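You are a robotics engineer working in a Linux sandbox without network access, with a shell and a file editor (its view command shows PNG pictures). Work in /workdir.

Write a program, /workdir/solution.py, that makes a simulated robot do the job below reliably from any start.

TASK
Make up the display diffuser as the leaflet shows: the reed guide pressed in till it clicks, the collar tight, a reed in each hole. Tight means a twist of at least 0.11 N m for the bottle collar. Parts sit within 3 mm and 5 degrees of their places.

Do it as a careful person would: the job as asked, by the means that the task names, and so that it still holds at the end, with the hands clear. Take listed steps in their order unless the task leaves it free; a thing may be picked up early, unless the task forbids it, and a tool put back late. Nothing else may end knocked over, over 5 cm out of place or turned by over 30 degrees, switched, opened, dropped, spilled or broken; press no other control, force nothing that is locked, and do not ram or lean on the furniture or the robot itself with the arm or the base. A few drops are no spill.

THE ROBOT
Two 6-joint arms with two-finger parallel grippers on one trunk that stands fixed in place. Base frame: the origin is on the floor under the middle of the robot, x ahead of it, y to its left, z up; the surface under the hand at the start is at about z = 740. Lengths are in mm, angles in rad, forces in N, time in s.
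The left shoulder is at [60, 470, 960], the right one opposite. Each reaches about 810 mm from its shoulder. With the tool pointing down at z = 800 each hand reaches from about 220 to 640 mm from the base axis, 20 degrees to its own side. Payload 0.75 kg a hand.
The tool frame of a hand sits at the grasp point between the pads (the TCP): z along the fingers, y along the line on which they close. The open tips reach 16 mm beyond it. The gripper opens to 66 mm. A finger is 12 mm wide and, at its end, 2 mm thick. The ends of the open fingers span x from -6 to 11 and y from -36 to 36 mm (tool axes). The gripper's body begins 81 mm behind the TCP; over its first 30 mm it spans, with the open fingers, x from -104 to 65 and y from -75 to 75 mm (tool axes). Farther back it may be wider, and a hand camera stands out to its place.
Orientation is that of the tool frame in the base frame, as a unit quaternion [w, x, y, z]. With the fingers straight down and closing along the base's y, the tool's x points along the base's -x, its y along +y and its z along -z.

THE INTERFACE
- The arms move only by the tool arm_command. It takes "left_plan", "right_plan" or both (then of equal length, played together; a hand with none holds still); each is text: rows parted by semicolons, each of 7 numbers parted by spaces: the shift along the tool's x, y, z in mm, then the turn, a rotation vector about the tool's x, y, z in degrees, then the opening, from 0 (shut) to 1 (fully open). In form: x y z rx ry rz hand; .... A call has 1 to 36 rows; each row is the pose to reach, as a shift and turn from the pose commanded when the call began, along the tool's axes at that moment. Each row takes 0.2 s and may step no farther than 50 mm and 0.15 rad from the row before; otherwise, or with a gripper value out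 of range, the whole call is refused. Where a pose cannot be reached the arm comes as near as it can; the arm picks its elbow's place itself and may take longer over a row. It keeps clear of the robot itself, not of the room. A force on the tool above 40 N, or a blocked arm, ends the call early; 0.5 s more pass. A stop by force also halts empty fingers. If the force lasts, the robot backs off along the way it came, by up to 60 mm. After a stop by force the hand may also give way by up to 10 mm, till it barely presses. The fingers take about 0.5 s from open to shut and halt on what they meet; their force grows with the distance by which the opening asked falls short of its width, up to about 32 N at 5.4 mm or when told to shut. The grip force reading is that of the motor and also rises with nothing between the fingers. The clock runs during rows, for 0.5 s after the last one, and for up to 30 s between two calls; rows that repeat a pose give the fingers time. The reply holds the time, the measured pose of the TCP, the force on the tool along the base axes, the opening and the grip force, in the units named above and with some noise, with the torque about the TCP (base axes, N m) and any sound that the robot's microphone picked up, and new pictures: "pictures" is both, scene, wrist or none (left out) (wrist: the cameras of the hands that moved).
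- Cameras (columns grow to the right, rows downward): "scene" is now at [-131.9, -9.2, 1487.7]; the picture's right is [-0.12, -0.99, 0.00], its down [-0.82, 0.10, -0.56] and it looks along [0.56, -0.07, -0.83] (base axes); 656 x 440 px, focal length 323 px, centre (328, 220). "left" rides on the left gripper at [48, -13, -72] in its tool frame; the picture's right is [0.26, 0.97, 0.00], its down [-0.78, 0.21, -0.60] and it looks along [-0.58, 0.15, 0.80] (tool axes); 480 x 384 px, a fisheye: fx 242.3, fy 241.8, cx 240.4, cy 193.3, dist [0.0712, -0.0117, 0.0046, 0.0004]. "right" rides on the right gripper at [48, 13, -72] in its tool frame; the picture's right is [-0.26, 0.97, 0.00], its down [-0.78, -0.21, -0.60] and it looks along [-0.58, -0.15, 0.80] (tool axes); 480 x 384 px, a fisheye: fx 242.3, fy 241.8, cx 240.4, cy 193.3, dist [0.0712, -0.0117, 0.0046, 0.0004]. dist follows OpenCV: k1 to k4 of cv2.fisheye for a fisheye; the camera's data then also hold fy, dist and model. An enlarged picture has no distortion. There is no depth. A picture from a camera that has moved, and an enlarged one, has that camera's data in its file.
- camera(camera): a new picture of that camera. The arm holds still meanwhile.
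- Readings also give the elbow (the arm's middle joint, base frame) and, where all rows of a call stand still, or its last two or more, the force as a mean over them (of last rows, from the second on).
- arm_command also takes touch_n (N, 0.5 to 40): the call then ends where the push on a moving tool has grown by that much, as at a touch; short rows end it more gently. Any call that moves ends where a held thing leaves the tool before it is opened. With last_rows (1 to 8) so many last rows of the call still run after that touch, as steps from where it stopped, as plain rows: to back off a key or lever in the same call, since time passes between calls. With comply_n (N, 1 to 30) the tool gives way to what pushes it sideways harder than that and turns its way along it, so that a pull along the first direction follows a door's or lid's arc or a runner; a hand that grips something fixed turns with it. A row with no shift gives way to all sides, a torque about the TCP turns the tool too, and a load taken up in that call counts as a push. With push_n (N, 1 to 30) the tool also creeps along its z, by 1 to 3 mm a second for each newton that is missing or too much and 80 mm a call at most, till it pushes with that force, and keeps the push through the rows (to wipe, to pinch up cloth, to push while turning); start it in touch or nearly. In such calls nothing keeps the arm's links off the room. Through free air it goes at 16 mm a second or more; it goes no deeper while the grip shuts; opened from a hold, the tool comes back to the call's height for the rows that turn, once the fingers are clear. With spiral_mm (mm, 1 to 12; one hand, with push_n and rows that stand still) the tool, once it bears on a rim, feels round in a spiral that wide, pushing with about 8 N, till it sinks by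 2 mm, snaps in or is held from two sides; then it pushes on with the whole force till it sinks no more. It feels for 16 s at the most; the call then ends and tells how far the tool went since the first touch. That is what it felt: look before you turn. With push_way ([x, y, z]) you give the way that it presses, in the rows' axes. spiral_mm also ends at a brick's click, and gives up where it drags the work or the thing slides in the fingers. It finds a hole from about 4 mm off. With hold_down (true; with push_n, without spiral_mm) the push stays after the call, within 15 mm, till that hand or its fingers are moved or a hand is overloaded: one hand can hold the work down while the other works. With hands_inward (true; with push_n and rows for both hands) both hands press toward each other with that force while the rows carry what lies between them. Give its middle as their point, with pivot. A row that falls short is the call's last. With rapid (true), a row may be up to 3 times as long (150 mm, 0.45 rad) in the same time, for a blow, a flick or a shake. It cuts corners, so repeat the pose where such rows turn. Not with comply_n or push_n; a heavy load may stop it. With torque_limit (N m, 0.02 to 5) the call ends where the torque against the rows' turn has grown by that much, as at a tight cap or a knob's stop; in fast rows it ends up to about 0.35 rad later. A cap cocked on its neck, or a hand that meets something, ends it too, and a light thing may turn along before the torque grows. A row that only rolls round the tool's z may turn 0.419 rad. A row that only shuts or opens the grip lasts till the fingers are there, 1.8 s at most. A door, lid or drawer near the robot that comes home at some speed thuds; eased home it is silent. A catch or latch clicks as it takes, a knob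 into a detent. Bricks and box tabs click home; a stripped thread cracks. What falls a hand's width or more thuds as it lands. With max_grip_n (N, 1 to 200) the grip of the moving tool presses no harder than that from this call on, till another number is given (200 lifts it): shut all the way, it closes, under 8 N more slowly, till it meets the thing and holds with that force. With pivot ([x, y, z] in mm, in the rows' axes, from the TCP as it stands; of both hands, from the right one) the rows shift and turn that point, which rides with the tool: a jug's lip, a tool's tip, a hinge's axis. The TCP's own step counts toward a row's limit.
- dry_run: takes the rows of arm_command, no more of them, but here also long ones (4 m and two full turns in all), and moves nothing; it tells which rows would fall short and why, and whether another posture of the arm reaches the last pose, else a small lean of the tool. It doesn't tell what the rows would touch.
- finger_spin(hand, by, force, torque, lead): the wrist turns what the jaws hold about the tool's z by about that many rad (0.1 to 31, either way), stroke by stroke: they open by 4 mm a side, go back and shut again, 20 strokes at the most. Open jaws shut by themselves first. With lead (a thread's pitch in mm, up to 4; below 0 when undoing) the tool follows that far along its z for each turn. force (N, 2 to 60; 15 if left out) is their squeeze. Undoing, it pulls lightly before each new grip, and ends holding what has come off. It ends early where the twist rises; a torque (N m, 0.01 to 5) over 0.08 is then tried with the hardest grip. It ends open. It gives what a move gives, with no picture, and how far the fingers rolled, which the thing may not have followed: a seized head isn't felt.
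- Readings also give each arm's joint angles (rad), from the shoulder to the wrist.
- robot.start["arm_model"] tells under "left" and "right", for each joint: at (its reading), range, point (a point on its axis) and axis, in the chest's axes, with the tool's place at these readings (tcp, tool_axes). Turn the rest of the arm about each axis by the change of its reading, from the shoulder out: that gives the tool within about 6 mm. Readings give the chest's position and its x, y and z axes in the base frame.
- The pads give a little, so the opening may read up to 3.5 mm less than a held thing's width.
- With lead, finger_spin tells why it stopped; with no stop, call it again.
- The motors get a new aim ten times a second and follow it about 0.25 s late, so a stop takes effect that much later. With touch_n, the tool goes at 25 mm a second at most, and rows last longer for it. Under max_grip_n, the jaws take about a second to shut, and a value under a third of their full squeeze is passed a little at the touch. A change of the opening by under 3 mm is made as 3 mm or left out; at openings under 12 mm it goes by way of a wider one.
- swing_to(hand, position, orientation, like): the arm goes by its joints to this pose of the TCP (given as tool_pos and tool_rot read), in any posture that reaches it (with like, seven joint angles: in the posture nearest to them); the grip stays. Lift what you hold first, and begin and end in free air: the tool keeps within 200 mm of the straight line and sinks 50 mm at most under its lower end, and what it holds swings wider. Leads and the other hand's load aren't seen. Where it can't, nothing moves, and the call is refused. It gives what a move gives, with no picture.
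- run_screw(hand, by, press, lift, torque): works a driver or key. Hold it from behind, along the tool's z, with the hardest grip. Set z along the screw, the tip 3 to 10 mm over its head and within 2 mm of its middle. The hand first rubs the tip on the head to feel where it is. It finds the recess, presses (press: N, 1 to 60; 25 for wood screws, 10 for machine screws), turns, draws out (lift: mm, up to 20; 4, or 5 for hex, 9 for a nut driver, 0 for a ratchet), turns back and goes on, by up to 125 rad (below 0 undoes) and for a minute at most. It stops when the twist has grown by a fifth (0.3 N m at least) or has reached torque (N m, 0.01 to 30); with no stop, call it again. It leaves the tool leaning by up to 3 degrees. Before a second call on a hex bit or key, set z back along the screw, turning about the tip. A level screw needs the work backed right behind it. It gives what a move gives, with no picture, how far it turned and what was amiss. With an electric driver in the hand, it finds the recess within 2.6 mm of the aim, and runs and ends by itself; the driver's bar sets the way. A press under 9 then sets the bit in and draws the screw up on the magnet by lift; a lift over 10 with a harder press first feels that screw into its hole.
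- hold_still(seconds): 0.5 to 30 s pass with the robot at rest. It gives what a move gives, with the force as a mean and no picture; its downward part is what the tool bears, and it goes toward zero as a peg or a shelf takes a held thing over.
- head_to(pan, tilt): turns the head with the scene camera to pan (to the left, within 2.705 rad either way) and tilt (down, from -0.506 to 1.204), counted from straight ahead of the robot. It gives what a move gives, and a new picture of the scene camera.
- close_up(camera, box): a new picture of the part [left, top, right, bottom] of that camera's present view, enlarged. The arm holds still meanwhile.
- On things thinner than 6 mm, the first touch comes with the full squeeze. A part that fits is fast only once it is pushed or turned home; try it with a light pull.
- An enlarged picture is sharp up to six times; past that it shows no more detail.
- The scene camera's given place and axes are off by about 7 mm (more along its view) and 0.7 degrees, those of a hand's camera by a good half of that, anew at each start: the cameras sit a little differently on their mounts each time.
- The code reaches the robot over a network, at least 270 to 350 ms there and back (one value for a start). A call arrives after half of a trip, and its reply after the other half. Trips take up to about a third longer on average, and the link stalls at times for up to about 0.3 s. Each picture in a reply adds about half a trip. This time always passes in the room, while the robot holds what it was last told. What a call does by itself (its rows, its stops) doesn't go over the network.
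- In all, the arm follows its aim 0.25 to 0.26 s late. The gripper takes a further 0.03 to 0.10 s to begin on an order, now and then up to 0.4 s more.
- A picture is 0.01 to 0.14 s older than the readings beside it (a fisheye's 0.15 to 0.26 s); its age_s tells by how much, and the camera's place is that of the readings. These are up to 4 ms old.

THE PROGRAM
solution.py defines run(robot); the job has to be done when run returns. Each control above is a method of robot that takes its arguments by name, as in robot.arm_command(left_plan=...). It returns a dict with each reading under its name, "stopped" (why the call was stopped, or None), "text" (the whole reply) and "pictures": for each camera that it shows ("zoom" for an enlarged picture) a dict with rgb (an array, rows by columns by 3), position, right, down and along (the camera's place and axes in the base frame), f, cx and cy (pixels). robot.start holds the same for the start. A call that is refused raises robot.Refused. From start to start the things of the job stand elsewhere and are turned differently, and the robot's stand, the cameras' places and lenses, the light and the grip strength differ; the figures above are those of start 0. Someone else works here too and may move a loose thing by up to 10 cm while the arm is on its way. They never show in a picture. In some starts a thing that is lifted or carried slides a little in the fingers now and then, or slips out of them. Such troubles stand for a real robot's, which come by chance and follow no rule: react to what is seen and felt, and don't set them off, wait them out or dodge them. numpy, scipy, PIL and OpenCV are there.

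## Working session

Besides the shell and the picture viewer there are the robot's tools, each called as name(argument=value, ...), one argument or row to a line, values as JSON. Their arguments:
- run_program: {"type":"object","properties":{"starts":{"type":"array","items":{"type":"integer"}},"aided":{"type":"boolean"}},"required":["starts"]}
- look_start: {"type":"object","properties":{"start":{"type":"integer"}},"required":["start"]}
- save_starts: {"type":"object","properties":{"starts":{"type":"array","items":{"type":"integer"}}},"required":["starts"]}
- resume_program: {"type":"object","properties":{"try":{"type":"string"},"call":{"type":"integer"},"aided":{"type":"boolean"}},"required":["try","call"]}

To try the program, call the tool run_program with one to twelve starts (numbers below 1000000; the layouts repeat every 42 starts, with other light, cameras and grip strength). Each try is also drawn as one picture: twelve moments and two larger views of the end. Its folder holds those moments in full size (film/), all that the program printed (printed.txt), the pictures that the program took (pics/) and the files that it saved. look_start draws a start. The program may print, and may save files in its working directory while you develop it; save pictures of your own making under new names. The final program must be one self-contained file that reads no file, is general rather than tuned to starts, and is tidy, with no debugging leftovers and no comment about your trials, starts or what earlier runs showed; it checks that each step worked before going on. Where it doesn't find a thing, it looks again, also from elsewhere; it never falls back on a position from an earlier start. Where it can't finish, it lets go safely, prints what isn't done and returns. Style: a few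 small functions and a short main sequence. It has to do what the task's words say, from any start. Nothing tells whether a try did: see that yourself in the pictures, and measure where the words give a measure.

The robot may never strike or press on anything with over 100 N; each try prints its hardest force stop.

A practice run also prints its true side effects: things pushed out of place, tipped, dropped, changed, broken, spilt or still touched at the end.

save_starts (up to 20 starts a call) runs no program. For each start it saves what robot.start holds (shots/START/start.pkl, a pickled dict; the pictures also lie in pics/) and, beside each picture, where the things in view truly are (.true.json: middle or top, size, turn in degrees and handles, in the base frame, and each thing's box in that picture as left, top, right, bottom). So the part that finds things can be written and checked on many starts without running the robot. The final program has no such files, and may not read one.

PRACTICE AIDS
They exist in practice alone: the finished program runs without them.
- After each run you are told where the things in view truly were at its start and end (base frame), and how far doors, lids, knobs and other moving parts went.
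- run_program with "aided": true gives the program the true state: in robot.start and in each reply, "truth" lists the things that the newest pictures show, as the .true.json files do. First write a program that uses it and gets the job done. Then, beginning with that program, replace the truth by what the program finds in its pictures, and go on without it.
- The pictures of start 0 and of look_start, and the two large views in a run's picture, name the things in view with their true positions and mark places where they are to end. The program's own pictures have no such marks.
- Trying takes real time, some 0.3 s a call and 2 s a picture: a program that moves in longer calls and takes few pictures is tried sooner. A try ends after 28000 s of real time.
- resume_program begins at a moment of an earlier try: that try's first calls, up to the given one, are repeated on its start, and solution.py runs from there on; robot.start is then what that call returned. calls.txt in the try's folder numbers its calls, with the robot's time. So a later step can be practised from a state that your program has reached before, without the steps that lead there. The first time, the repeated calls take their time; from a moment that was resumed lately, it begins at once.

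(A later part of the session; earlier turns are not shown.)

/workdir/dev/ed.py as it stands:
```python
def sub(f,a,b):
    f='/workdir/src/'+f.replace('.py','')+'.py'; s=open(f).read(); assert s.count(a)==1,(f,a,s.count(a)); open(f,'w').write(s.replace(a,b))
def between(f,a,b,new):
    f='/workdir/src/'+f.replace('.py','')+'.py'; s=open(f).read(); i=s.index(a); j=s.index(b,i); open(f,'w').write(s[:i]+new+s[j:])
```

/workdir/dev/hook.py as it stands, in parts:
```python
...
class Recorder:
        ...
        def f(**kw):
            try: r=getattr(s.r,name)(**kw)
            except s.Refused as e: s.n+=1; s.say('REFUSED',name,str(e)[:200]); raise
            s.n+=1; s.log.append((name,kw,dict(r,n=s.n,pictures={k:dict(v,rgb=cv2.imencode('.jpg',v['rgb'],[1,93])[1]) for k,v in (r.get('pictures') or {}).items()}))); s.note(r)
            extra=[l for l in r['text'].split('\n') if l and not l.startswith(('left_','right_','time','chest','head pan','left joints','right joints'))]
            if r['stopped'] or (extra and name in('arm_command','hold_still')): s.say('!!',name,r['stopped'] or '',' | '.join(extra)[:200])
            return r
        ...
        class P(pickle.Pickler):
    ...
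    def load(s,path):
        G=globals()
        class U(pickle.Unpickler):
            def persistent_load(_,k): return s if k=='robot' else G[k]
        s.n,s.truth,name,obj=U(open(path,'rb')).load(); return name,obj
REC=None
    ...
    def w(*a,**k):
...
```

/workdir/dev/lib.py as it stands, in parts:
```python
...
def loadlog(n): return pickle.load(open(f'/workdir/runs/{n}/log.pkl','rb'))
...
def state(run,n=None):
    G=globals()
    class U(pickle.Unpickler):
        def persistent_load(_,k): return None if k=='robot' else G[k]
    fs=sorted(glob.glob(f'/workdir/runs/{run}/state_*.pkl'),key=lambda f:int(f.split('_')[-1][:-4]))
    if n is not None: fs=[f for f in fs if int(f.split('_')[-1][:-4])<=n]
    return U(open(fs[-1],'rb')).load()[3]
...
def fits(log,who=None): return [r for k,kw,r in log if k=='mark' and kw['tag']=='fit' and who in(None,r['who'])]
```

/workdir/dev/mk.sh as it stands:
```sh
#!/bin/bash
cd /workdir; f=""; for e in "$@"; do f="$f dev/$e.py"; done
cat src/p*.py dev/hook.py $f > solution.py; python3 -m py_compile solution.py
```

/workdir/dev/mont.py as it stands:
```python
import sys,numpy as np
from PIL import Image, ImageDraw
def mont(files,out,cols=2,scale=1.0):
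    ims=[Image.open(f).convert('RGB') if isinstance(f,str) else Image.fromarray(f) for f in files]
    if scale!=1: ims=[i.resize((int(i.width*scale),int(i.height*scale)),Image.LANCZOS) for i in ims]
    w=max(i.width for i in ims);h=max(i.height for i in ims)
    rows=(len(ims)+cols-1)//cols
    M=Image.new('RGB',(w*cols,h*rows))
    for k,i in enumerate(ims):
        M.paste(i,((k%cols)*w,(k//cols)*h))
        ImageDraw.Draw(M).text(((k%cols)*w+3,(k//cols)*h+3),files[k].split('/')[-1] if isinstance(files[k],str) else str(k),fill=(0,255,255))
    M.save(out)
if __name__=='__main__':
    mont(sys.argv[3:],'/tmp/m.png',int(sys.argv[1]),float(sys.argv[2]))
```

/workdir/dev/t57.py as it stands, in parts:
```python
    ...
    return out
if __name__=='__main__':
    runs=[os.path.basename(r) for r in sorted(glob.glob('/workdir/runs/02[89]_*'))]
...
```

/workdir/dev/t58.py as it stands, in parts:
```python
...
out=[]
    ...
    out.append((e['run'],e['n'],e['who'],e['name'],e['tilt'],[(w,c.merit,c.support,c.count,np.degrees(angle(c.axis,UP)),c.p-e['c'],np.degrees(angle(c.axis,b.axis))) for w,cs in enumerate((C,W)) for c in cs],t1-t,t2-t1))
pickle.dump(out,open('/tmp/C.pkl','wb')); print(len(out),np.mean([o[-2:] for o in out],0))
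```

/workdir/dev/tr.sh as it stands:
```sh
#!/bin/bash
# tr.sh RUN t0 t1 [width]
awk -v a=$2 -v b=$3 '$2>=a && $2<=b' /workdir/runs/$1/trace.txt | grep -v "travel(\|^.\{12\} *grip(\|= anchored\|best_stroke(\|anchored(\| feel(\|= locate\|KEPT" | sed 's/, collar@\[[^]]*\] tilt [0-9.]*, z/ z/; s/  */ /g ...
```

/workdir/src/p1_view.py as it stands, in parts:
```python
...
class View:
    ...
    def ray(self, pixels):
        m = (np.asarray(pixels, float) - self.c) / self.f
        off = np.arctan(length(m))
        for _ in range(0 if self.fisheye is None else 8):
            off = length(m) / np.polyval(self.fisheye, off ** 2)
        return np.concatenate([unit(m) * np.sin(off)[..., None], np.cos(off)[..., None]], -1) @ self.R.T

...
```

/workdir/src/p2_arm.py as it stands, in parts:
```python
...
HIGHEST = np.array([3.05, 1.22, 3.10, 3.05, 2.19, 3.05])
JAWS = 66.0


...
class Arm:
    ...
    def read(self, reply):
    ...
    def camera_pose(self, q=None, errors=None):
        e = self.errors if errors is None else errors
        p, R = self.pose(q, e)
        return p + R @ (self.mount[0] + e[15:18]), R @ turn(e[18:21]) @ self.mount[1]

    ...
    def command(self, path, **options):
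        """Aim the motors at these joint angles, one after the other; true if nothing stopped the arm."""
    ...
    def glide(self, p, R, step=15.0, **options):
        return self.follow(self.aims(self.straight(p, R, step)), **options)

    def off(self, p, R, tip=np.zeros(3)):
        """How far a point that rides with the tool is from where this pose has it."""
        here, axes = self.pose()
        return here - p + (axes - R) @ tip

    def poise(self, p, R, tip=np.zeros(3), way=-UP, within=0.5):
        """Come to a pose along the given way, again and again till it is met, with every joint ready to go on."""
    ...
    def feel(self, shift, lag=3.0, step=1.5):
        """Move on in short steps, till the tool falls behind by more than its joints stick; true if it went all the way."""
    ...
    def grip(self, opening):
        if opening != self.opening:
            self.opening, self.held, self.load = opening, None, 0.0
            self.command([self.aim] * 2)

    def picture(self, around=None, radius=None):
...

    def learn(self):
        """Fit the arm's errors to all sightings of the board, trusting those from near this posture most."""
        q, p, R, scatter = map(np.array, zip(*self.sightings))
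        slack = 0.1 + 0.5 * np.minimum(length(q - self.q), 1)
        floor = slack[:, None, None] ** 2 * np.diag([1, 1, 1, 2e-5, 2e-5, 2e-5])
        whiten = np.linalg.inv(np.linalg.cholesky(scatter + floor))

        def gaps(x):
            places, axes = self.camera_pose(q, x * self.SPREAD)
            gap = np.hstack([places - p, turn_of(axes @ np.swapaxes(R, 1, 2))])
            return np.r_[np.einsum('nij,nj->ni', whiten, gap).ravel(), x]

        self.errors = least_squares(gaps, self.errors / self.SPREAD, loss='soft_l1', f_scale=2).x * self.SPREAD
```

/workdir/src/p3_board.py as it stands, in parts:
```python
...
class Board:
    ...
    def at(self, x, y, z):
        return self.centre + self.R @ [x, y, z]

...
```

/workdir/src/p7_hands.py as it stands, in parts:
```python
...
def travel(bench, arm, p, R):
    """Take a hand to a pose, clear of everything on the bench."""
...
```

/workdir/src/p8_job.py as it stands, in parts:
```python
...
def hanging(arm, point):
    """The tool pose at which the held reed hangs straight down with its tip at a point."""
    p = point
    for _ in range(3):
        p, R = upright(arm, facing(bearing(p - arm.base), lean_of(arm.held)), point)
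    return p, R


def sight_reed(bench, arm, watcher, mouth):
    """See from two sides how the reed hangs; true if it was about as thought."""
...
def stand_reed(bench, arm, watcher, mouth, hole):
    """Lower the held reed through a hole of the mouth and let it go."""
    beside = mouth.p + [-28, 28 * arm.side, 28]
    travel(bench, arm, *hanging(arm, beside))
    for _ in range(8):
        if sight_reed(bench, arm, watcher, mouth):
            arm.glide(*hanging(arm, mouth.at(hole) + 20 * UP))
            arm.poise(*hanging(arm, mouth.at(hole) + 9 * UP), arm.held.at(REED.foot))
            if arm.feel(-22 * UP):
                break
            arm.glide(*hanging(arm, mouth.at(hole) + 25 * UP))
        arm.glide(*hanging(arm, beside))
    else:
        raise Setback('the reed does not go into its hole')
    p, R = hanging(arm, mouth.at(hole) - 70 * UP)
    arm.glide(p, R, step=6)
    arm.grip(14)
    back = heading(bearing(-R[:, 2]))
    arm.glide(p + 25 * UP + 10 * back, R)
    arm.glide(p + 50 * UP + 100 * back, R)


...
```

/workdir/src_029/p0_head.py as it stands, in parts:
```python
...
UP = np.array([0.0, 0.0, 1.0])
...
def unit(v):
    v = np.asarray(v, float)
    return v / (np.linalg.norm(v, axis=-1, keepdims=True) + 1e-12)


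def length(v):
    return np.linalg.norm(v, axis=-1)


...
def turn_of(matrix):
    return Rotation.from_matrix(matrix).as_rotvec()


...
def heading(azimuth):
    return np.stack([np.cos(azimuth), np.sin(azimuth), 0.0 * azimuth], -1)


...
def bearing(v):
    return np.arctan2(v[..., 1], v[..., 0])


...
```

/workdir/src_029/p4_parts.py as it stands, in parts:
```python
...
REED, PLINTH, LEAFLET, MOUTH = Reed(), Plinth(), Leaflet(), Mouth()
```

```bash
cd /workdir/dev; cat > x1.py <<'E'

RESUME='/workdir/runs/030_start1/state_419.pkl'
TRIALS=[(0,4,0),(0,-4,0),(0,0,4),(0,0,-4),(0,5,0)]
def rs(): return ' '.join('%s t%d|'%([int(c) for c in o['centre']],o['tilt']) for o in REC.reeds if o['tilt']<45)
def stand_reed(bench, arm, watcher, mouth, hole):
    beside = mouth.p + [-28, 28 * arm.side, 28]
    travel(bench, arm, *hanging(arm, beside))
    for _ in range(8):
        if sight_reed(bench, arm, watcher, mouth):
            arm.glide(*hanging(arm, mouth.at(hole) + 20 * UP))
            arm.poise(*hanging(arm, mouth.at(hole) + 9 * UP), arm.held.at(REED.foot))
            if arm.feel(-22 * UP):
                break
            arm.glide(*hanging(arm, mouth.at(hole) + 25 * UP))
        arm.glide(*hanging(arm, beside))
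    p, R = hanging(arm, mouth.at(hole) - 70 * UP)
    arm.glide(p, R, step=6)
    a=rs(); t=TRIALS.pop(0)
    arm.poise(p+R@np.array(t,float), R, within=1)
    b=rs(); off=arm.off(p,R)@R
    arm.grip(14)
    builtins.print(t,off,'\n ',a,'\n ',b,'\n ',rs())
    back = heading(bearing(-R[:, 2]))
    arm.glide(p + 25 * UP + 10 * back, R)
    arm.glide(p + 50 * UP + 100 * back, R)
E
./mk.sh x1
```

```text
(no output)
```

resume_program(
  try="030_start1",
  call=419,
  aided=true,
)

```text
start 1: the program ran to its end; ended at 1269 s after 290 calls; force stops 0; side effects: none; picture: runs/031_start1/film.png
truly, at the start (base frame, mm): diffuser bottle middle [510.0, 252.0, 792.0], turned -125.0 degrees; diffuser reed middle [386.0, -90.0, 762.0], turned -180.0 degrees; diffuser reed middle [408.0, -90.0, 762.0], turned -180.0 degrees; diffuser reed middle [430.0, -90.0, 762.0], turned -180.0 degrees; diffuser reed middle [452.0, -90.0, 762.0], turned -180.0 degrees; diffuser reed middle [474.0, -90.0, 762.0], turned -180.0 degrees; reed guide middle [322.0, 303.0, 748.0], turned 48.0 degrees; bottle collar middle [406.0, 330.0, 761.0], turned 76.0 degrees; teak plinth middle [440.0, 120.0, 761.0], turned -90.0 degrees; diffuser parts board middle [430.0, 100.0, 751.0], turned -90.0 degrees
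truly, at the end (base frame, mm): diffuser bottle middle [437.0, 121.0, 798.0], turned -167.0 degrees; diffuser reed middle [436.0, 127.0, 860.0], turned 53.0 degrees; diffuser reed middle [447.0, 120.0, 857.0], turned 62.0 degrees; diffuser reed middle [431.0, 122.0, 860.0], turned 55.0 degrees; diffuser reed middle [433.0, 113.0, 860.0], turned 56.0 degrees; diffuser reed middle [443.0, 131.0, 855.0], turned 54.0 degrees; reed guide middle [437.0, 121.0, 842.0], turned 23.0 degrees; bottle collar middle [437.0, 121.0, 840.0], turned -140.0 degrees
(0, 4, 0) [0.96 4.17 0.38] 
  [443, 126, 878] t0| 
  [440, 128, 876] t0| 
  [443, 130, 860] t6|
(0, -4, 0) [-1.3 -3.6 -0.5] 
  [434, 130, 879] t0| [443, 130, 860] t6| 
  [437, 127, 880] t0| [444, 128, 860] t5| 
  [434, 127, 860] t3| [443, 129, 860] t6|
(0, 0, 4) [2.18 0.62 4.26] 
  [434, 127, 860] t3| [443, 117, 877] t0| [442, 129, 860] t6| 
  [434, 127, 860] t3| [446, 119, 876] t1| [443, 129, 860] t6| 
  [433, 129, 860] t2| [442, 117, 860] t2| [442, 129, 860] t6|
(0, 0, -4) [-0.47  0.38 -4.32] 
  [434, 127, 860] t3| [443, 117, 860] t1| [429, 120, 880] t0| [443, 129, 860] t6| 
  [432, 124, 861] t4| [440, 114, 861] t3| [426, 117, 879] t0| [438, 125, 861] t6| 
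  [433, 126, 860] t5| [447, 121, 857] t15| [428, 123, 860] t3| [444, 131, 855] t19|
(0, 5, 0) [-0.71  4.4   0.58] 
  [433, 126, 860] t5| [447, 120, 857] t15| [428, 122, 860] t3| [436, 114, 879] t0| [444, 131, 855] t19| 
  [432, 126, 860] t5| [445, 121, 857] t15| [426, 123, 860] t3| [433, 115, 879] t1| [442, 131, 855] t19| 
  [436, 127, 860] t4| [447, 120, 857] t16| [431, 122, 860] t4| [433, 113, 860] t2| [443, 131, 855] t19|
t=1268 calls 709 reed 122; reed 90; reed 96; reed 88; reed 88
```

```bash
cd /workdir/dev; python3 - <<'E'
s=open('x1.py').read()
s=s.replace("arm.glide(p, R, step=6)","arm.glide(p, R, step=6, max_grip_n=2); builtins.print('grip',arm.reply[arm.name+'_grip_force'],arm.width)")
s=s.replace("arm.glide(p + 25 * UP + 10 * back, R)","arm.glide(p + 25 * UP + 10 * back, R, max_grip_n=200)")
open('x2.py','w').write(s)
E
./mk.sh x2
```

```text
(no output)
```

resume_program(
  try="030_start1",
  call=419,
  aided=true,
)

```text
start 1: the program ran to its end; ended at 1269 s after 297 calls; force stops 0; side effects: none; picture: runs/032_start1/film.png
truly, at the start (base frame, mm): diffuser bottle middle [510.0, 252.0, 792.0], turned -125.0 degrees; diffuser reed middle [386.0, -90.0, 762.0], turned -180.0 degrees; diffuser reed middle [408.0, -90.0, 762.0], turned -180.0 degrees; diffuser reed middle [430.0, -90.0, 762.0], turned -180.0 degrees; diffuser reed middle [452.0, -90.0, 762.0], turned -180.0 degrees; diffuser reed middle [474.0, -90.0, 762.0], turned -180.0 degrees; reed guide middle [322.0, 303.0, 748.0], turned 48.0 degrees; bottle collar middle [406.0, 330.0, 761.0], turned 76.0 degrees; teak plinth middle [440.0, 120.0, 761.0], turned -90.0 degrees; diffuser parts board middle [430.0, 100.0, 751.0], turned -90.0 degrees
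truly, at the end (base frame, mm): diffuser bottle middle [437.0, 122.0, 798.0], turned -169.0 degrees; diffuser reed middle [437.0, 114.0, 860.0], turned 54.0 degrees; diffuser reed middle [427.0, 122.0, 860.0], turned 60.0 degrees; diffuser reed middle [446.0, 118.0, 860.0], turned 56.0 degrees; diffuser reed middle [436.0, 128.0, 860.0], turned 58.0 degrees; diffuser reed middle [445.0, 127.0, 860.0], turned 58.0 degrees; reed guide middle [437.0, 122.0, 842.0], turned 22.0 degrees; bottle collar middle [437.0, 122.0, 840.0], turned -141.0 degrees
grip 4.2 3.2
(0, 4, 0) [0.52 3.35 0.63] 
  [444, 127, 880] t0| 
  [441, 128, 878] t1| 
  [443, 129, 860] t2|
grip 3.9 3.2
(0, -4, 0) [ 0.78 -4.2   0.46] 
  [434, 129, 878] t0| [443, 129, 860] t2| 
  [436, 128, 877] t1| [443, 129, 860] t2| 
  [436, 128, 860] t2| [443, 129, 860] t2|
grip 4.2 3.2
(0, 0, 4) [0.68 0.31 4.12] 
  [445, 118, 879] t0| [435, 128, 860] t2| [443, 129, 860] t2| 
  [445, 118, 878] t1| [435, 128, 860] t2| [443, 129, 860] t2| 
  [446, 118, 860] t3| [435, 128, 860] t2| [443, 129, 860] t2|
grip 4.4 3.2
(0, 0, -4) [ 0.57 -0.62 -4.29] 
  [430, 121, 880] t0| [446, 118, 860] t3| [435, 128, 860] t2| [443, 129, 860] t2| 
  [428, 119, 877] t2| [446, 118, 860] t3| [436, 128, 860] t2| [443, 129, 860] t2| 
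  [428, 119, 860] t3| [446, 118, 860] t3| [436, 128, 860] t2| [443, 129, 860] t2|
grip 4.1 3.2
(0, 5, 0) [1.04 4.49 0.46] 
  [435, 113, 880] t0| [428, 119, 860] t3| [446, 118, 860] t3| [436, 128, 860] t2| [443, 129, 860] t2| 
  [433, 115, 877] t1| [427, 119, 860] t3| [446, 118, 860] t3| [435, 128, 860] t2| [443, 129, 860] t2| 
  [437, 115, 860] t3| [427, 122, 860] t2| [446, 118, 860] t2| [433, 127, 860] t2| [443, 129, 860] t2|
t=1269 calls 716 reed 114; reed 99; reed 110; reed 86; reed 76
```

```bash
cd /workdir/dev; cat > t67.py <<'E'
import pickle,sys,glob,numpy as np
for d in sorted(glob.glob('/workdir/runs/%s*'%sys.argv[1])):
    log=pickle.load(open(d+'/log.pkl','rb')); prev=None; out=[]
    steps=[(int(l.split()[0]),l.split()[-1]) for l in open(d+'/trace.txt') if ' STEP ' in l]
    for name,kw,r in log:
        if name=='mark' or not r.get('truth'): continue
        p=next((np.array(o['centre'][:2]) for o in r['truth'] if o['name']=='teak plinth'),None)
        if p is None: continue
        if prev is None: prev=p
        if np.abs(p-prev).max()>=2:
            out.append('%s%d%s'%([s for n,s in steps if n<r['n']][-1].split('_')[-1][0],r['n'],tuple(int(x) for x in p-prev))); prev=p
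    print(d[-11:],' '.join(out).replace(', ',','))
E
python3 t67.py 030; python3 t67.py 029; dev=1; ./tr.sh 030_start2 1757 1900 170 | grep -v "fit " | head -50
```

```text
/030_start0 
/030_start1 c410(-2,1)
030_start11 
030_start13 g228(-2,0) r633(-2,-1)
030_start14 c530(-2,1) c594(-1,2) c627(-2,0)
030_start16 r691(-2,1)
030_start17 c351(-1,-2) c424(-2,-1)
/030_start2 c602(-1,2) c629(-2,1) c655(-1,2) c708(-2,1) c733(-1,2) c765(-2,1) c788(-1,2) r959(2,0)
/030_start3 c372(-2,1) c427(0,2) r679(-2,1)
/030_start6 r542(-2,1)
/030_start7 
/030_start8 c485(-1,-3) c545(-1,-2) r707(-2,-1)
/029_start1 b159(1,-2) b165(-2,2) b180(1,-2) b186(2,-1) b194(2,-2) b202(2,-2) b209(2,-1) c501(-2,1) c541(0,2)
029_start10 
029_start12 c467(-2,-1) c531(-1,-2)
029_start15 c381(-2,1) c410(-1,2)
029_start16 
029_start18 
029_start19 c493(-1,-2)
/029_start4 c378(-2,2) c409(-2,2) c452(-1,2) c483(-2,1) c513(-1,2) c542(-2,1) c573(-1,2)
/029_start5 
/029_start6 
/029_start7 c535(1,2) c637(-1,-2)
/029_start9 c466(-2,-1)
 938 1783.3 empty_holes(right)
 939 1783.3 = empty_holes [[2.6 8.1 0. ], [-6.9 -5. 0. ], [-6.9 5. 0. ]]
 939 1783.3 find_reeds()
 942 1783.3 reeds_in([]) -> [reed@[ 481.4 -186.2 762.5] tilt 90.0 m1.0 s0.00 n0, reed@[ 502.3 -185.2 762.5] tilt 90.0 m0.9 s0.00 n0, reed@[ 524.1 -185.2 762.5] tilt 90.0 
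 942 1783.3 take_reed(right, left)
 942 1783.3 take(pick(right cost 0.8 lean 90 grip 92.0), reed@[ 481.4 -186.2 762.5] tilt 90.0, left)
 948 1802.9 clasp(right, reed@[ 490.4 -191.2 762.6] tilt 90.0 m2.8 s0.99 n96, reed@[111. 23. 11.] tilt 90.0, z[-0. -0. -1.])
 954 1814.7 poise right tries 4 miss [0.57 0.03 0.35] F [1.1 1.3 1.3] q [ 0.42 0.65 1.59 -0.03 0.89 1.99]
 958 1819.2 went [-0.61 -0.49 -5.77] F [0.6 0.8 1.2] w 17.3
 961 1823.8 watch(left)
 964 1834.7 stand_reed(right, left, holes@[481.3 31.6 850.5] tilt 0.0 m10.6 s0.60 n592, [2.6 8.1 0. ])
 968 1849.6 sight_reed(right, left, holes@[481.3 31.6 850.5] tilt 0.0 m10.6 s0.60 n592)
 971 1851.6 = sight_reed True
 976 1863.7 poise right tries 4 miss [0.58 0.31 0.14] F [0.5 1.4 2. ] q [ 0.89 0.48 1.64 -0.02 -0.58 -0.01]
 991 1879.8 went [ -0.23 -0.77 -21.93] F [0.4 0.8 1.8] w 2.3
 995 1889.4 empty_holes(right)
 996 1889.4 = empty_holes [[-6.9 -5. 0. ], [-6.9 5. 0. ]]
 996 1889.4 STEP add_reed
 996 1889.4 empty_holes(right)
 997 1889.4 = empty_holes [[-6.9 -5. 0. ], [-6.9 5. 0. ]]
 997 1889.4 take_reed(right, left)
 997 1889.4 take(pick(right cost 0.8 lean 90 grip 92.0), reed@[ 503.3 -185.2 762.5] tilt 90.0, left)
```

```bash
cd /workdir/runs/030_start2; grep "reed_near\|clasp(right\|reeds_in" trace.txt | cut -c1-210; ls f0917* f0948* f1054*; python3 ../../dev/mont.py 3 1.0 $(ls f0917* f0948* f1054*)
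```

```text
 801 1536.7  reeds_in([]) -> [reed@[ 456.6 -186.2  762.5] tilt 90.0 m1.0 s0.00 n0, reed@[ 478.4 -186.2  762.5] tilt 90.0 m1.0 s0.00 n0, reed@[ 434.8 -185.2  762.5] tilt 90.0 m1.0 s0.00 n0, reed@[ 500.3 -185.2  
 814 1569.5   fit reed_near 1 reed@[ 443.1 -185.2  762.6] tilt 90.0 m2.8 s1.00 n96 d [8.3 0.  0.1]  0.1s
 814 1569.5   clasp(right, reed@[ 443.1 -191.2  762.6] tilt 90.0 m2.8 s1.00 n96, reed@[110.  23.  11.] tilt 90.0, z[-0. -0. -1.])
 866 1655.5   fit reed_near 1 reed@[ 465.9 -186.2  762.6] tilt 90.0 m2.8 s0.98 n97 d [ 9.3 -0.   0.1]  0.1s
 866 1655.5   clasp(right, reed@[ 465.9 -191.2  762.6] tilt 90.0 m2.8 s0.98 n97, reed@[110.  23.  11.] tilt 90.0, z[-0. -0. -1.])
 917 1742.9   fit reed_near 1 reed@[ 488.  -186.2  762.5] tilt 90.0 m2.8 s0.93 n97 d [ 9.6 -0.   0. ]  0.1s
 917 1742.9   clasp(right, reed@[ 488.  -191.2  762.5] tilt 90.0 m2.8 s0.93 n97, reed@[110.  23.  11.] tilt 90.0, z[-0. -0. -1.])
 942 1783.3  reeds_in([]) -> [reed@[ 481.4 -186.2  762.5] tilt 90.0 m1.0 s0.00 n0, reed@[ 502.3 -185.2  762.5] tilt 90.0 m0.9 s0.00 n0, reed@[ 524.1 -185.2  762.5] tilt 90.0 m0.9 s0.00 n0, reed@[261.   32.4 741
 948 1802.9   fit reed_near 1 reed@[ 490.4 -186.2  762.6] tilt 90.0 m2.8 s0.99 n96 d [9.  0.  0.1]  0.1s
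 948 1802.9   clasp(right, reed@[ 490.4 -191.2  762.6] tilt 90.0 m2.8 s0.99 n96, reed@[111.  23.  11.] tilt 90.0, z[-0. -0. -1.])
1004 1907.1   fit reed_near 1 reed@[ 514.1 -186.   762.6] tilt 90.0 m2.8 s0.91 n102 d [10.8 -0.9  0.1]  0.1s
1004 1907.1   clasp(right, reed@[ 514.1 -187.5  762.6] tilt 90.0 m2.8 s0.91 n102, reed@[112.  23.  11.] tilt 90.0, z[ 0. -0. -1.])
1054 1994.9   fit reed_near 1 reed@[ 536.  -185.2  762.5] tilt 90.0 m0.5 s0.48 n100 d [ 9.9  0.  -0. ]  0.1s
1068 2020.6  reeds_in([]) -> [reed@[ 530.1 -185.2  762.5] tilt 90.0 m0.6 s0.00 n0, reed@[261.8  37.2 741.5] tilt 90.0 m0.4 s0.00 n0, reed@[269.4 -63.1 741.5] tilt 90.0 m0.4 s0.00 n0, reed@[431.9 -31.8 774.1] ti
1074 2040.2   fit reed_near 1 reed@[ 539.1 -185.2  762.5] tilt 90.0 m2.7 s0.83 n101 d [9. 0. 0.]  0.1s
1074 2040.2   clasp(right, reed@[ 539.1 -190.7  762.5] tilt 90.0 m2.7 s0.83 n101, reed@[113.  23.  11.] tilt 90.0, z[ 0. -0. -1.])
f0917_218.jpg
f0948_221.jpg
f1054_235.jpg
```

View /tmp/m.png

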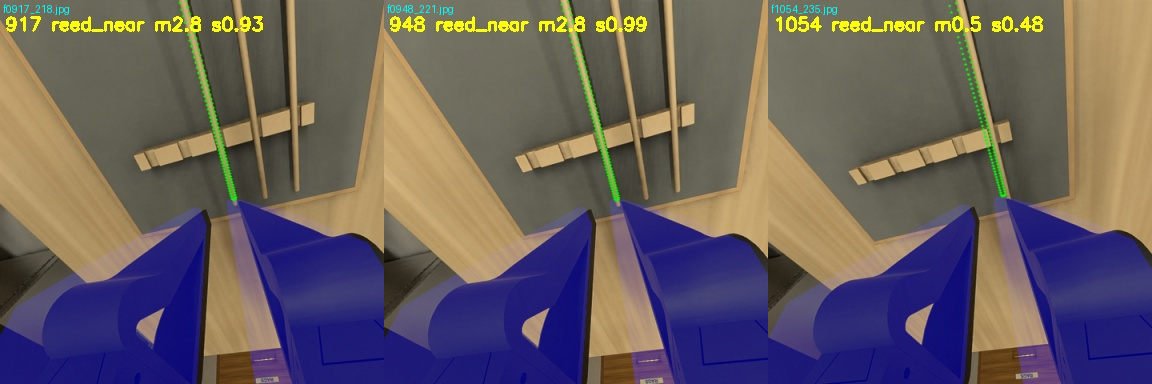

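```bash
cd /workdir/runs; for d in 029_start* 030_start*; do echo $d $(grep "fit reed_near" $d/trace.txt | sed 's/.* d \[//; s/\].*//' | awk '{printf "%s ",$1}'); done
```

```text
029_start1 -1.7 -2.1 -1.2 -1.5 -1.8
029_start10 0. 0. -0. -1.5 -1.2
029_start12 -0.9 -0.6 -1.4 -1.6 -1.8
029_start15 -1.1 -1. -0.4 -0.3 -0.2
029_start16 -0.8 -0.8 -0.8 -1.4 -1.6
029_start18 -1.5 -1.5 -1.4 -1.3 -1.5
029_start19 0.6 0.9 1. 0. 0.1
029_start4 -1. -0.5 -0.1 -0.4 0.1
029_start5 0.8 1.1 0.8 1. 0.5
029_start6
029_start7 -1.4 -1.6 -2. -2.9 -2.5
029_start9 -0.2 0.2 0.2 0.2 -0.8
030_start0 -2.8 -3.1 -3.4 -2.9 -3.
030_start1 -2.4 -1.4 -1.7 -2. -2.3
030_start11 0.4 0.1 -0.3 0.5 0.2
030_start13 -0.5 -0.7 -0.9 -1.4 -1.7
030_start14 -0.4 0.1 -1.4 -1.2 -1.4
030_start16 -0.7 -0.5 -0.2 -0.4 -0.8
030_start17 1.5 1.5 1.1 1.8 1.5
030_start2 8.3 9.3 9.6 9. 10.8 9.9 9.
030_start3 -3.3 -4.5 -4.4 -4.5 -4.7
030_start6 -2.1 -2.1 -2.5 -2.7 -2.4
030_start7 -0.1 -0.7 -0.6 -1.1 -1.4
030_start8 -0.5 -0.8 -1.2 -1.3 -0.4
```

```bash
cd /workdir/dev; cat > t68.py <<'E'
from lib import *
for run in sys.argv[1:]:
  b=state(run)
  for arm in b.arms:
    q,p,R,sc=map(np.array,zip(*arm.sightings)); P,A=arm.camera_pose(q)
    print(run,arm.name,len(q),'err',(arm.errors/arm.SPREAD).round(1)); 
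    if arm.name=='right':
        for k in range(len(q)): print('   ',q[k],p[k].round(0),(P[k]-p[k]).round(1),np.degrees(turn_of(A[k]@R[k].T)).round(2),np.sqrt(np.diag(sc[k])[:3]).round(2))
E
python3 t68.py 030_start2 030_start14; grep -n "right" ../runs/030_start2/trace.txt | head -40 | cut -c1-170
```

```text
030_start2 left 8 err [ 0.1 -0.1  0.2 -0.3  0.7 -0.1  0.   0.2 -0.  -0.2 -0.3 -0.  -0.7 -1.5  0.3 -0.8  1.   0.5  0.5  0.2 -0.1]
030_start2 right 8 err [-0.1 -0.3  0.3  0.6 -0.   0.  -0.  -0.5  0.3  1.1  0.7  0.  -0.6 -1.7  0.3  1.   1.1 -0.3 -0.2  1.1 -0.1]
    [ 0.89  0.35  1.44 -0.01  1.05  0.05] [ 319. -155. 1022.] [-12.5  11.   -0.4] [-1.48 -1.47 -1.31] [0.97 0.71 0.72]
    [ 0.27  0.14  2.01  0.74  0.82 -1.84] [ 391. -383.  950.] [-1.   4.2 -0.2] [-0.34 -0.21 -0.22] [0.87 0.57 0.53]
    [ 1.11  0.82  0.64 -0.21  1.46  0.16] [ 286.  -18. 1023.] [ 2.6  0.8 -0.3] [-0.06  0.35  0.11] [0.55 0.5  0.61]
    [ 1.22  0.24  1.85 -0.7   0.88  1.8 ] [212. -96. 968.] [-1.1 -1.2 -6.4] [ 0.09 -0.87 -0.39] [0.27 0.59 0.63]
    [ 0.62  0.55  1.37  0.6   0.93 -1.52] [ 444. -188.  951.] [ 0.4 -0.6  1.5] [-0.22  0.1  -0.08] [0.41 0.29 0.33]
    [ 1.3   0.67  1.13 -0.56  1.04  1.47] [212.  51. 970.] [-2.5 -1.  -5.5] [ 0.13 -0.92 -0.06] [0.25 0.43 0.63]
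    [0.47 0.07 1.97 0.64 0.79 0.25] [ 316. -248. 1027.] [7.4 1.4 1.3] [0.24 0.43 0.06] [0.57 0.46 0.5 ]
    [ 0.68  0.56  1.   -0.    1.58 -0.95] [ 427. -231. 1066.] [ 0.1 -0.5  0.1] [0.04 0.02 0.03] [0.94 0.45 0.38]
030_start14 left 8 err [ 0.1 -0.3  0.2 -0.6  0.6 -1.  -0.  -0.4 -0.2  0.7 -1.9  0.  -0.3  0.3 -1.3 -0.8 -0.3 -0.4  0.1 -1.2 -0.1]
030_start14 right 8 err [-0.8 -0.3  0.2  2.2 -0.5 -0.2 -0.   0.4 -0.1  0.3  0.2 -0.  -0.9  0.1  0.4  0.6  0.5 -0.3  0.7  0.1 -0.1]
    [ 0.95  0.59  1.06 -0.01  1.2   0.04] [ 331.  -51. 1024.] [ 0.3 -0.5 -0.4] [0.03 0.05 0.12] [0.73 0.46 0.72]
    [ 0.41  0.3   1.79  0.7   0.83 -1.72] [ 427. -286.  952.] [-0.1  2.6  0.4] [-0.28 -0.02 -0.01] [0.88 0.47 0.43]
    [ 1.2   0.28  1.81 -0.69  0.82  0.81] [ 224. -109.  951.] [ 0.4  1.3 -0. ] [-0.18  0.21 -0.17] [0.22 0.76 0.45]
    [ 0.71  0.8   0.91  0.51  1.08 -1.35] [475. -87. 956.] [ 0.2 -0.5  0.2] [ 0.08 -0.1   0.01] [0.38 0.22 0.29]
    [0.59 0.24 1.74 0.6  0.83 0.33] [ 353. -161. 1031.] [1.3 1.2 1.3] [-0.09  0.33  0.05] [0.63 0.39 0.44]
    [ 1.28  0.62  1.23 -0.58  1.01  1.5 ] [236.  56. 972.] [-10.9   1.7  -7.6] [-0.23 -1.85 -0.11] [0.26 0.5  0.7 ]
    [ 0.76  0.32  1.49  0.02  1.03 -0.96] [ 390. -192. 1023.] [-1.   0.  -1.4] [ 0.04 -0.21  0.02] [0.92 0.38 0.65]
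    [ 1.02  0.35  1.63 -0.11  0.57  1.09] [276. -25. 997.] [ 0.1 -0.4  0.2] [0.03 0.03 0.01] [0.38 0.36 0.56]
19:  50  112.1 calibrate(right)
21:  54  125.4  grip(right, 66.00) -> 
22:  54  125.4  travel(right, [383.  -74.4 962.7], z[ 0.2   0.22 -0.96])
23:  59  137.6  grip(right, 66.00) -> 
24:  59  137.6  travel(right, [ 423.1 -296.9  926.4], z[ 0.14  0.59 -0.8 ])
25:  64  149.9  grip(right, 66.00) -> 
26:  64  149.9  travel(right, [363.6  15.4 967.5], z[ 0.24  0.12 -0.96])
27:  70  166.6  grip(right, 66.00) -> 
28:  70  166.6  travel(right, [ 286.7 -128.8  920. ], z[ 0.55  0.09 -0.83])
29:  75  179.7  grip(right, 66.00) -> 
30:  75  179.7  travel(right, [ 454.4 -100.7  923.4], z[ 0.01  0.58 -0.81])
31:  81  195.4  grip(right, 66.00) -> 
32:  81  195.4  travel(right, [293.6  44.  928.5], z[ 0.51  0.2  -0.84])
33:  87  210.2  grip(right, 66.00) -> 
34:  87  210.2  travel(right, [ 385.9 -231.3  960.1], z[ 0.13  0.56 -0.81])
35:  93  225.5  grip(right, 66.00) -> 
36:  93  225.5  travel(right, [ 439.7 -172.8  991.9], z[-0.01  0.02 -1.  ])
40:  98  237.7  travel(right, [ 310. -470. 1050.], z[ 0.  0. -1.])
708: 804 1552.5 find_holes(right, left)
709: 804 1552.5  anchored(right, left, collar@[478.3  31.5 840.5] tilt 0.0, [461.3   8.5 850.5], 35)
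716: 807 1554.4 empty_holes(right)
719: 808 1554.4 take_reed(right, left)
720: 808 1554.4  take(pick(right cost 0.8 lean 90 grip 92.0), reed@[ 434.8 -185.2  762.5] tilt 90.0, left)
721: 809 1558.0   grip(right, 18.00) -> 
722: 809 1558.0   travel(right, [ 417.8 -301.2  813.5], z[ 0. -0. -1.])
724: 814 1569.5   clasp(right, reed@[ 443.1 -191.2  762.6] tilt 90.0 m2.8 s1.00 n96, reed@[110.  23.  11.] tilt 90.0, z[-0. -0. -1.])
725: 817 1574.9    poise right tries 1 miss [-0.37 -0.83 -1.38] F [1.3 1.1 0. ] q [ 0.47  0.56  1.79 -0.02  0.8   2.04]
726: 821 1579.3    feel(right, [-0. -0. -6.]) -> True
728: 822 1580.8    grip(right, 0) -> 
729: 824 1583.8 stand_reed(right, left, holes@[478.6  31.6 850.5] tilt 0.0 m10.6 s0.60 n592, [8.5 0.  0. ])
730: 824 1583.8  travel(right, [ 428.5  -27.2 1072.3], z[ 0.63  0.78 -0.  ])
731: 828 1598.5  sight_reed(right, left, holes@[478.6  31.6 850.5] tilt 0.0 m10.6 s0.60 n592)
732: 828 1598.5   anchored(right, left, holes@[478.6  31.6 850.5] tilt 0.0 m10.6 s0.60 n592, [461.6   8.6 920.5], 115, [])
739: 832 1602.7  sight_reed(right, left, holes@[478.8  31.5 850.5] tilt 0.0 m10.6 s0.60 n592)
740: 832 1602.7   anchored(right, left, holes@[478.8  31.5 850.5] tilt 0.0 m10.6 s0.60 n592, [461.8   8.5 920.5], 115, [])
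747: 838 1612.7  poise right tries 2 miss [ 0.4   0.18 -1.06] F [1.  0.4 1.3] q [ 0.88  0.48  1.59 -0.04 -0.47  0.01]
748: 853 1629.2  feel(right, [ -0.  -0. -22.]) -> True
750: 855 1633.6  grip(right, 14) -> 
751: 857 1638.8 empty_holes(right)
756: 858 1638.8 empty_holes(right)
```

```bash
cd /workdir/dev; cat > t69.py <<'E'
from lib import *
# collect: calibration views and test observations
out=[]
for d in sorted(glob.glob('/workdir/runs/029_*')+glob.glob('/workdir/runs/030_*')):
    run=d.split('/')[-1]; log=loadlog(run); first=min(int(f.split('_')[-1][:-4]) for f in glob.glob(d+'/state_*.pkl')); b=state(run,first)
    calls={r['n']:(k,kw,r) for k,kw,r in log if k!='mark'}
    for arm in b.arms:
        cal=[]
        def q_at(n):
            m=n
            while arm.name+'_joint angles' not in calls[m][2]: m-=1
            arm.read(calls[m][2]); return arm.q.copy()
        for n,(k,kw,r) in calls.items():
            if n<=first and k=='camera' and kw['camera']==arm.name: cal.append((q_at(n),list(r['pictures'].values())[0]))
        tests=[]
        for m in fits(log):
            if m['who'] in('take','reed_near') and len(m['views'])==1:
                n,p,R,_=m['views'][0]
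                if calls[n][1].get('camera')!=arm.name: continue
                if m['who']=='take':
                    t=m['truth'].get({'bottle':'diffuser bottle','reed guide':'reed guide','collar':'bottle collar'}[m['name']]); T=np.array(t['centre'])+m['shift']+[0,0,0.5]
                    if length(T-m['p'])>15: continue
                    tests.append((q_at(n),(m['p']-p)@R,T,'part'))
                else:
                    c=min((np.array(o['centre'])+m['shift'] for o in m['reeds']),key=lambda c:length(c-m['p0']))
                    if length(c-m['p0'])<8 and abs(m['R'][1,2])>.99:
                        e=m['p']+92*m['R'][:,2]; tests.append((q_at(n),(e-p)@R,np.r_[c[0],e[1],762.5],'reed'))
        out.append((run,arm.name,cal,tests,first))
pickle.dump(out,open('/tmp/C.pkl','wb')); print(len(out),[len(o[2]) for o in out],[len(o[3]) for o in out])
E
python3 t69.py
cat > t70.py <<'E'
from lib import *
C=pickle.load(open('/tmp/C.pkl','rb'))
def solve(arm,S,slack=0.4,loss='soft_l1',x0=None):
    q,p,R,scatter=map(np.array,zip(*S))
    whiten=np.linalg.inv(np.linalg.cholesky(scatter+slack**2*np.diag([1,1,1,2e-5,2e-5,2e-5])))
    def gaps(x):
        places,axes=arm.camera_pose(q,x*arm.SPREAD)
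        gap=np.hstack([places-p,turn_of(axes@np.swapaxes(R,1,2))])
        return np.r_[np.einsum('nij,nj->ni',whiten,gap).ravel(),x]
    r=least_squares(gaps,arm.errors/arm.SPREAD if x0 is None else x0/arm.SPREAD,loss=loss,f_scale=2)
    return r.x*arm.SPREAD,r.cost,length(gaps(r.x)[:-21].reshape(-1,6))
def score(arm,tests,e):
    out=[]
    for q,rel,T,kind in tests:
        p,R=arm.camera_pose(q,e); w=p+R@rel; ray=unit(w-p); w=p+ray*(T[2]-p[2])/ray[2]
        out.append(abs(w[0]-T[0]) if kind=='reed' else length((w-T)[:2]))
    return np.mean(out) if out else np.nan
if __name__=='__main__':
  rows=[]
  for run,name,cal,tests,first in C:
    b=state(run,first); arm=[a for a in b.arms if a.name==name][0]; S=arm.sightings
    e1,c1,r1=solve(arm,S)
    loo=[solve(arm,S[:k]+S[k+1:]) for k in range(len(S))]; k=int(np.argmin([l[1] for l in loo]))
    e3,_,r3=solve(arm,S,loss='cauchy',x0=e1)
    row=[score(arm,tests,e) for e in (arm.errors,e1,loo[k][0],e3)]; rows.append(row)
    print(run[-11:],name[0],np.round(row,1),'cost %.0f -> %.0f'%(c1,loo[k][1]),k,r1.round(0))
  print(np.nanmean(rows,0),np.nanmax(rows,0))
E
time python3 t70.py
```

```text
48 [8, 8, 8, 8, 8, 8, 9, 8, 8, 8, 8, 8, 8, 8, 8, 8, 8, 8, 8, 8, 8, 8, 8, 8, 8, 8, 8, 8, 8, 8, 8, 8, 9, 8, 8, 8, 8, 8, 8, 8, 8, 8, 8, 8, 8, 8, 8, 8] [4, 5, 0, 10, 1, 8, 3, 5, 3, 5, 1, 8, 1, 8, 3, 5, 1, 9, 4, 0, 1, 10, 0, 10, 4, 5, 3, 5, 1, 8, 2, 8, 4, 6, 3, 5, 0, 8, 8, 7, 3, 5, 3, 5, 1, 8, 2, 10]
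029_start1 l [0.9 0.9 1.1 1. ] cost 21 -> 14 6 [2. 2. 2. 2. 3. 3. 3. 2.]
029_start1 r [0.3 0.3 0.4 0.2] cost 17 -> 10 1 [2. 4. 1. 2. 2. 2. 1. 1.]
029_start10 l [nan nan nan nan] cost 19 -> 14 1 [2. 3. 3. 2. 1. 2. 2. 1.]
029_start10 r [0.7 0.7 1.  0.7] cost 10 -> 8 2 [2. 1. 2. 2. 1. 1. 1. 1.]
029_start12 l [1.2 0.9 0.8 0.8] cost 25 -> 17 1 [1. 5. 4. 1. 3. 1. 2. 2.]
029_start12 r [0.5 0.5 0.8 0.6] cost 60 -> 14 0 [19.  2.  2.  3.  2.  2.  2.  1.]
029_start15 l [2.4 2.5 2.2 2.4] cost 138 -> 26 0 [43.  2.  2.  2.  2.  2.  5.  2.]
029_start15 r [0.5 0.7 0.8 0.7] cost 8 -> 6 1 [1. 2. 1. 2. 0. 1. 1. 2.]
029_start16 l [0.5 0.7 1.  0.7] cost 13 -> 9 7 [1. 2. 3. 1. 1. 1. 2. 2.]
029_start16 r [0.2 0.1 0.6 0.1] cost 10 -> 7 1 [1. 2. 1. 1. 2. 2. 1. 1.]
029_start18 l [1.6 1.5 1.7 1.5] cost 16 -> 10 1 [1. 4. 1. 2. 1. 1. 2. 2.]
029_start18 r [0.7 0.8 1.3 0.8] cost 15 -> 10 6 [2. 1. 2. 2. 2. 2. 2. 1.]
029_start19 l [1.5 1.4 1.1 1.3] cost 21 -> 15 2 [2. 2. 3. 3. 2. 2. 2. 1.]
029_start19 r [0.4 0.3 0.9 0.4] cost 13 -> 9 1 [2. 3. 1. 2. 1. 2. 2. 1.]
029_start4 l [1.2 1.5 1.7 1.6] cost 37 -> 25 1 [3. 6. 3. 3. 4. 2. 3. 3.]
029_start4 r [0.8 0.8 1.4 1. ] cost 21 -> 12 1 [1. 5. 1. 2. 1. 2. 2. 3.]
029_start5 l [0.4 0.3 0.7 0.3] cost 22 -> 16 1 [2. 3. 3. 1. 3. 2. 2. 2.]
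029_start5 r [0.6 0.7 0.7 0.7] cost 7 -> 5 1 [1. 1. 1. 1. 1. 1. 1. 1.]
029_start6 l [0.6 0.5 0.5 0.4] cost 8 -> 6 0 [2. 1. 1. 1. 1. 1. 1. 1.]
029_start6 r [nan nan nan nan] cost 31 -> 23 4 [3. 4. 3. 2. 3. 3. 3. 2.]
029_start7 l [2.2 1.8 1.9 1.6] cost 23 -> 15 1 [2. 5. 2. 2. 2. 2. 2. 1.]
029_start7 r [0.6 0.6 0.6 0.6] cost 7 -> 5 0 [2. 1. 1. 1. 2. 1. 1. 1.]
029_start9 l [nan nan nan nan] cost 14 -> 10 2 [1. 3. 2. 2. 2. 1. 2. 1.]
029_start9 r [1.4 1.2 1.6 1.2] cost 7 -> 5 6 [1. 1. 1. 1. 2. 1. 2. 1.]
030_start0 l [0.8 0.9 0.9 0.9] cost 13 -> 8 5 [1. 1. 1. 1. 1. 3. 1. 2.]
030_start0 r [1.7 1.1 1.4 0.7] cost 26 -> 17 2 [2. 2. 3. 3. 3. 3. 1. 3.]
030_start1 l [0.4 0.3 0.3 0.2] cost 22 -> 16 6 [2. 2. 2. 3. 3. 3. 3. 2.]
030_start1 r [1.2 1.1 1.6 1.2] cost 15 -> 11 1 [2. 3. 1. 2. 2. 2. 1. 1.]
030_start11 l [0.6 0.7 0.7 0.7] cost 16 -> 12 1 [2. 3. 2. 1. 2. 2. 1. 2.]
030_start11 r [1.  0.8 0.6 0.8] cost 19 -> 15 5 [2. 1. 2. 2. 2. 3. 2. 2.]
030_start13 l [2.5 2.3 2.3 2.3] cost 22 -> 12 1 [1. 5. 2. 1. 1. 3. 2. 2.]
030_start13 r [1.4 1.2 1.6 1.2] cost 14 -> 7 1 [2. 4. 2. 2. 1. 1. 1. 2.]
030_start14 l [3.1 2.9 2.7 2.8] cost 120 -> 33 1 [ 4. 27.  2.  2.  4.  2.  4.  4.]
030_start14 r [0.8 0.8 1.3 1.2] cost 72 -> 17 5 [ 1.  4.  2.  2.  3. 23.  2.  1.]
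030_start16 l [0.6 0.7 0.8 0.7] cost 12 -> 8 7 [1. 2. 2. 1. 1. 1. 2. 2.]
030_start16 r [0.2 0.2 0.3 0.3] cost 13 -> 9 1 [1. 3. 2. 2. 2. 2. 1. 1.]
030_start17 l [nan nan nan nan] cost 26 -> 19 1 [3. 3. 2. 2. 2. 3. 1. 2.]
030_start17 r [2.1 1.8 3.2 1.9] cost 9 -> 6 6 [1. 1. 1. 1. 1. 1. 1. 1.]
030_start2 l [1.5 1.3 1.6 1.4] cost 33 -> 24 1 [2. 5. 3. 2. 5. 2. 2. 3.]
030_start2 r [9.6 8.7 8.7 1.1] cost 166 -> 101 0 [20.  6.  4. 10.  4. 10. 11.  2.]
030_start3 l [2.2 2.3 2.3 2.4] cost 24 -> 18 1 [2. 2. 2. 2. 2. 2. 1. 3.]
030_start3 r [3.  2.  2.1 1.7] cost 26 -> 20 6 [2. 3. 2. 1. 2. 2. 4. 2.]
030_start6 l [0.5 0.4 0.4 0.4] cost 10 -> 7 0 [2. 1. 1. 1. 1. 1. 1. 1.]
030_start6 r [1.  1.1 1.1 1. ] cost 26 -> 21 4 [3. 3. 3. 2. 3. 3. 3. 2.]
030_start7 l [1.3 0.7 0.8 0.5] cost 25 -> 17 1 [2. 5. 3. 3. 2. 2. 2. 2.]
030_start7 r [0.9 0.9 1.  0.9] cost 7 -> 5 7 [1. 1. 1. 1. 2. 1. 1. 1.]
030_start8 l [1.3 1.3 1.5 1.4] cost 20 -> 14 2 [2. 2. 4. 1. 2. 1. 2. 2.]
030_start8 r [0.6 0.7 0.4 0.6] cost 16 -> 13 2 [1. 1. 2. 1. 1. 1. 2. 2.]
[1.3  1.21 1.37 1.02] [9.59 8.72 8.7  2.79]
real	0m10.554s
user	0m10.563s
sys	0m0.172s
```

```bash
cd /workdir/dev; python3 - <<'E'
from ed import *
between('p2_arm','    def learn(self):','        def gaps(x):','''    def learn(self):
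        """Fit the arm's errors to all sightings of the board; one that disagrees with the rest counts for little."""
        q, p, R, scatter = map(np.array, zip(*self.sightings))
        whiten = np.linalg.inv(np.linalg.cholesky(scatter + np.diag([0.4] * 3 + [0.0018] * 3) ** 2))

''')
sub('p2_arm',"""        self.errors = least_squares(gaps, self.errors / self.SPREAD, loss='soft_l1', f_scale=2).x * self.SPREAD
""","""        for loss in ('soft_l1', 'cauchy'):
            self.errors = least_squares(gaps, self.errors / self.SPREAD, loss=loss, f_scale=2).x * self.SPREAD
""")
sub('p2_arm',"""            self.command([self.aim] * 2)
""","""            self.command([self.aim] * 2, **({} if opening else {'max_grip_n': FULL_GRIP}))
""")
sub('p2_arm',"JAWS = 66.0\n","JAWS, LIGHT_GRIP, FULL_GRIP = 66.0, 2, 200\n")
sub('p8_job',"arm.glide(p, R, step=6)","arm.glide(p, R, step=6, max_grip_n=LIGHT_GRIP)")
sub('p8_job','''"""Lower the held reed through a hole of the mouth and let it go."""''','''"""Lower the held reed through a hole of the mouth and let it go; a light grip keeps it from springing aside."""''')
E
cd ../runs; for d in 028_start* 029_start* 030_start*; do echo $d $(awk '/height_on\(.*collar/{c=1} /= height_on/{if(c) printf "%s ",$NF; c=0}' $d/trace.txt); done
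```

```text
028_start0 48.96 46.74 44.86 42.25 42.79
028_start10 48.10 46.34 44.02 42.38 42.54
028_start11 48.33 46.06 43.71 40.94
028_start13 48.38 46.95 44.62 42.32 41.54
028_start14 50.16 49.05 48.00 46.56 45.08 43.65 43.37 42.21
028_start17 48.54 46.22 44.14 41.23
028_start19 49.48 47.19 45.05 42.83 41.30
028_start2 49.22 49.29 47.99 47.52 46.60 45.99 45.07 44.32 43.51 41.67 42.97 41.22
028_start3 49.63 46.46 44.37 41.84 43.17
028_start5
028_start7 48.63 46.25 44.15 40.67
028_start8 48.21 45.40 43.17 41.34
029_start1 48.49 46.29 43.98 42.03
029_start10 48.33 45.98 44.23 41.41
029_start12 48.54 46.26 43.90 42.15
029_start15 48.31 45.79 43.80 41.59 43.76
029_start16 49.23 48.41 46.04 43.23 43.18 42.54
029_start18 47.52 45.33 43.08 41.28
029_start19 48.52 46.24 43.85 42.12 39.42
029_start4 48.71 47.60 46.78 45.98 45.10 44.46 43.02 41.96 41.87 41.01
029_start5 49.30 45.66 43.96 41.11
029_start6 48.46 48.52 48.28 48.45 50.18 48.28 47.92 48.54 48.03 48.22 47.95 48.66
029_start7 48.49 46.26 44.03 42.14 42.76
029_start9 48.64 46.47 44.32 42.26
030_start0 48.64 46.25 45.73 42.16 41.73
030_start1 48.20 46.28 43.98 41.97
030_start11 47.27 45.88 43.74 40.38
030_start13 48.41 46.31 44.05 41.59
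030_start14 49.58 48.43 47.16 45.82 44.56 43.17 42.38
030_start16 48.66 46.36 45.52 42.99 44.38 42.13 42.71
030_start17 48.45 46.19 44.10 41.55
030_start2 48.58 47.81 47.02 46.37 45.66 44.87 44.00 43.06 41.66 42.44
030_start3 48.32 45.84 43.64 41.38 41.35
030_start6 48.18 46.16 43.88 41.73 42.50
030_start7 48.08 46.30 43.97 40.92
030_start8 48.84 46.09 44.17 42.18 41.54
```

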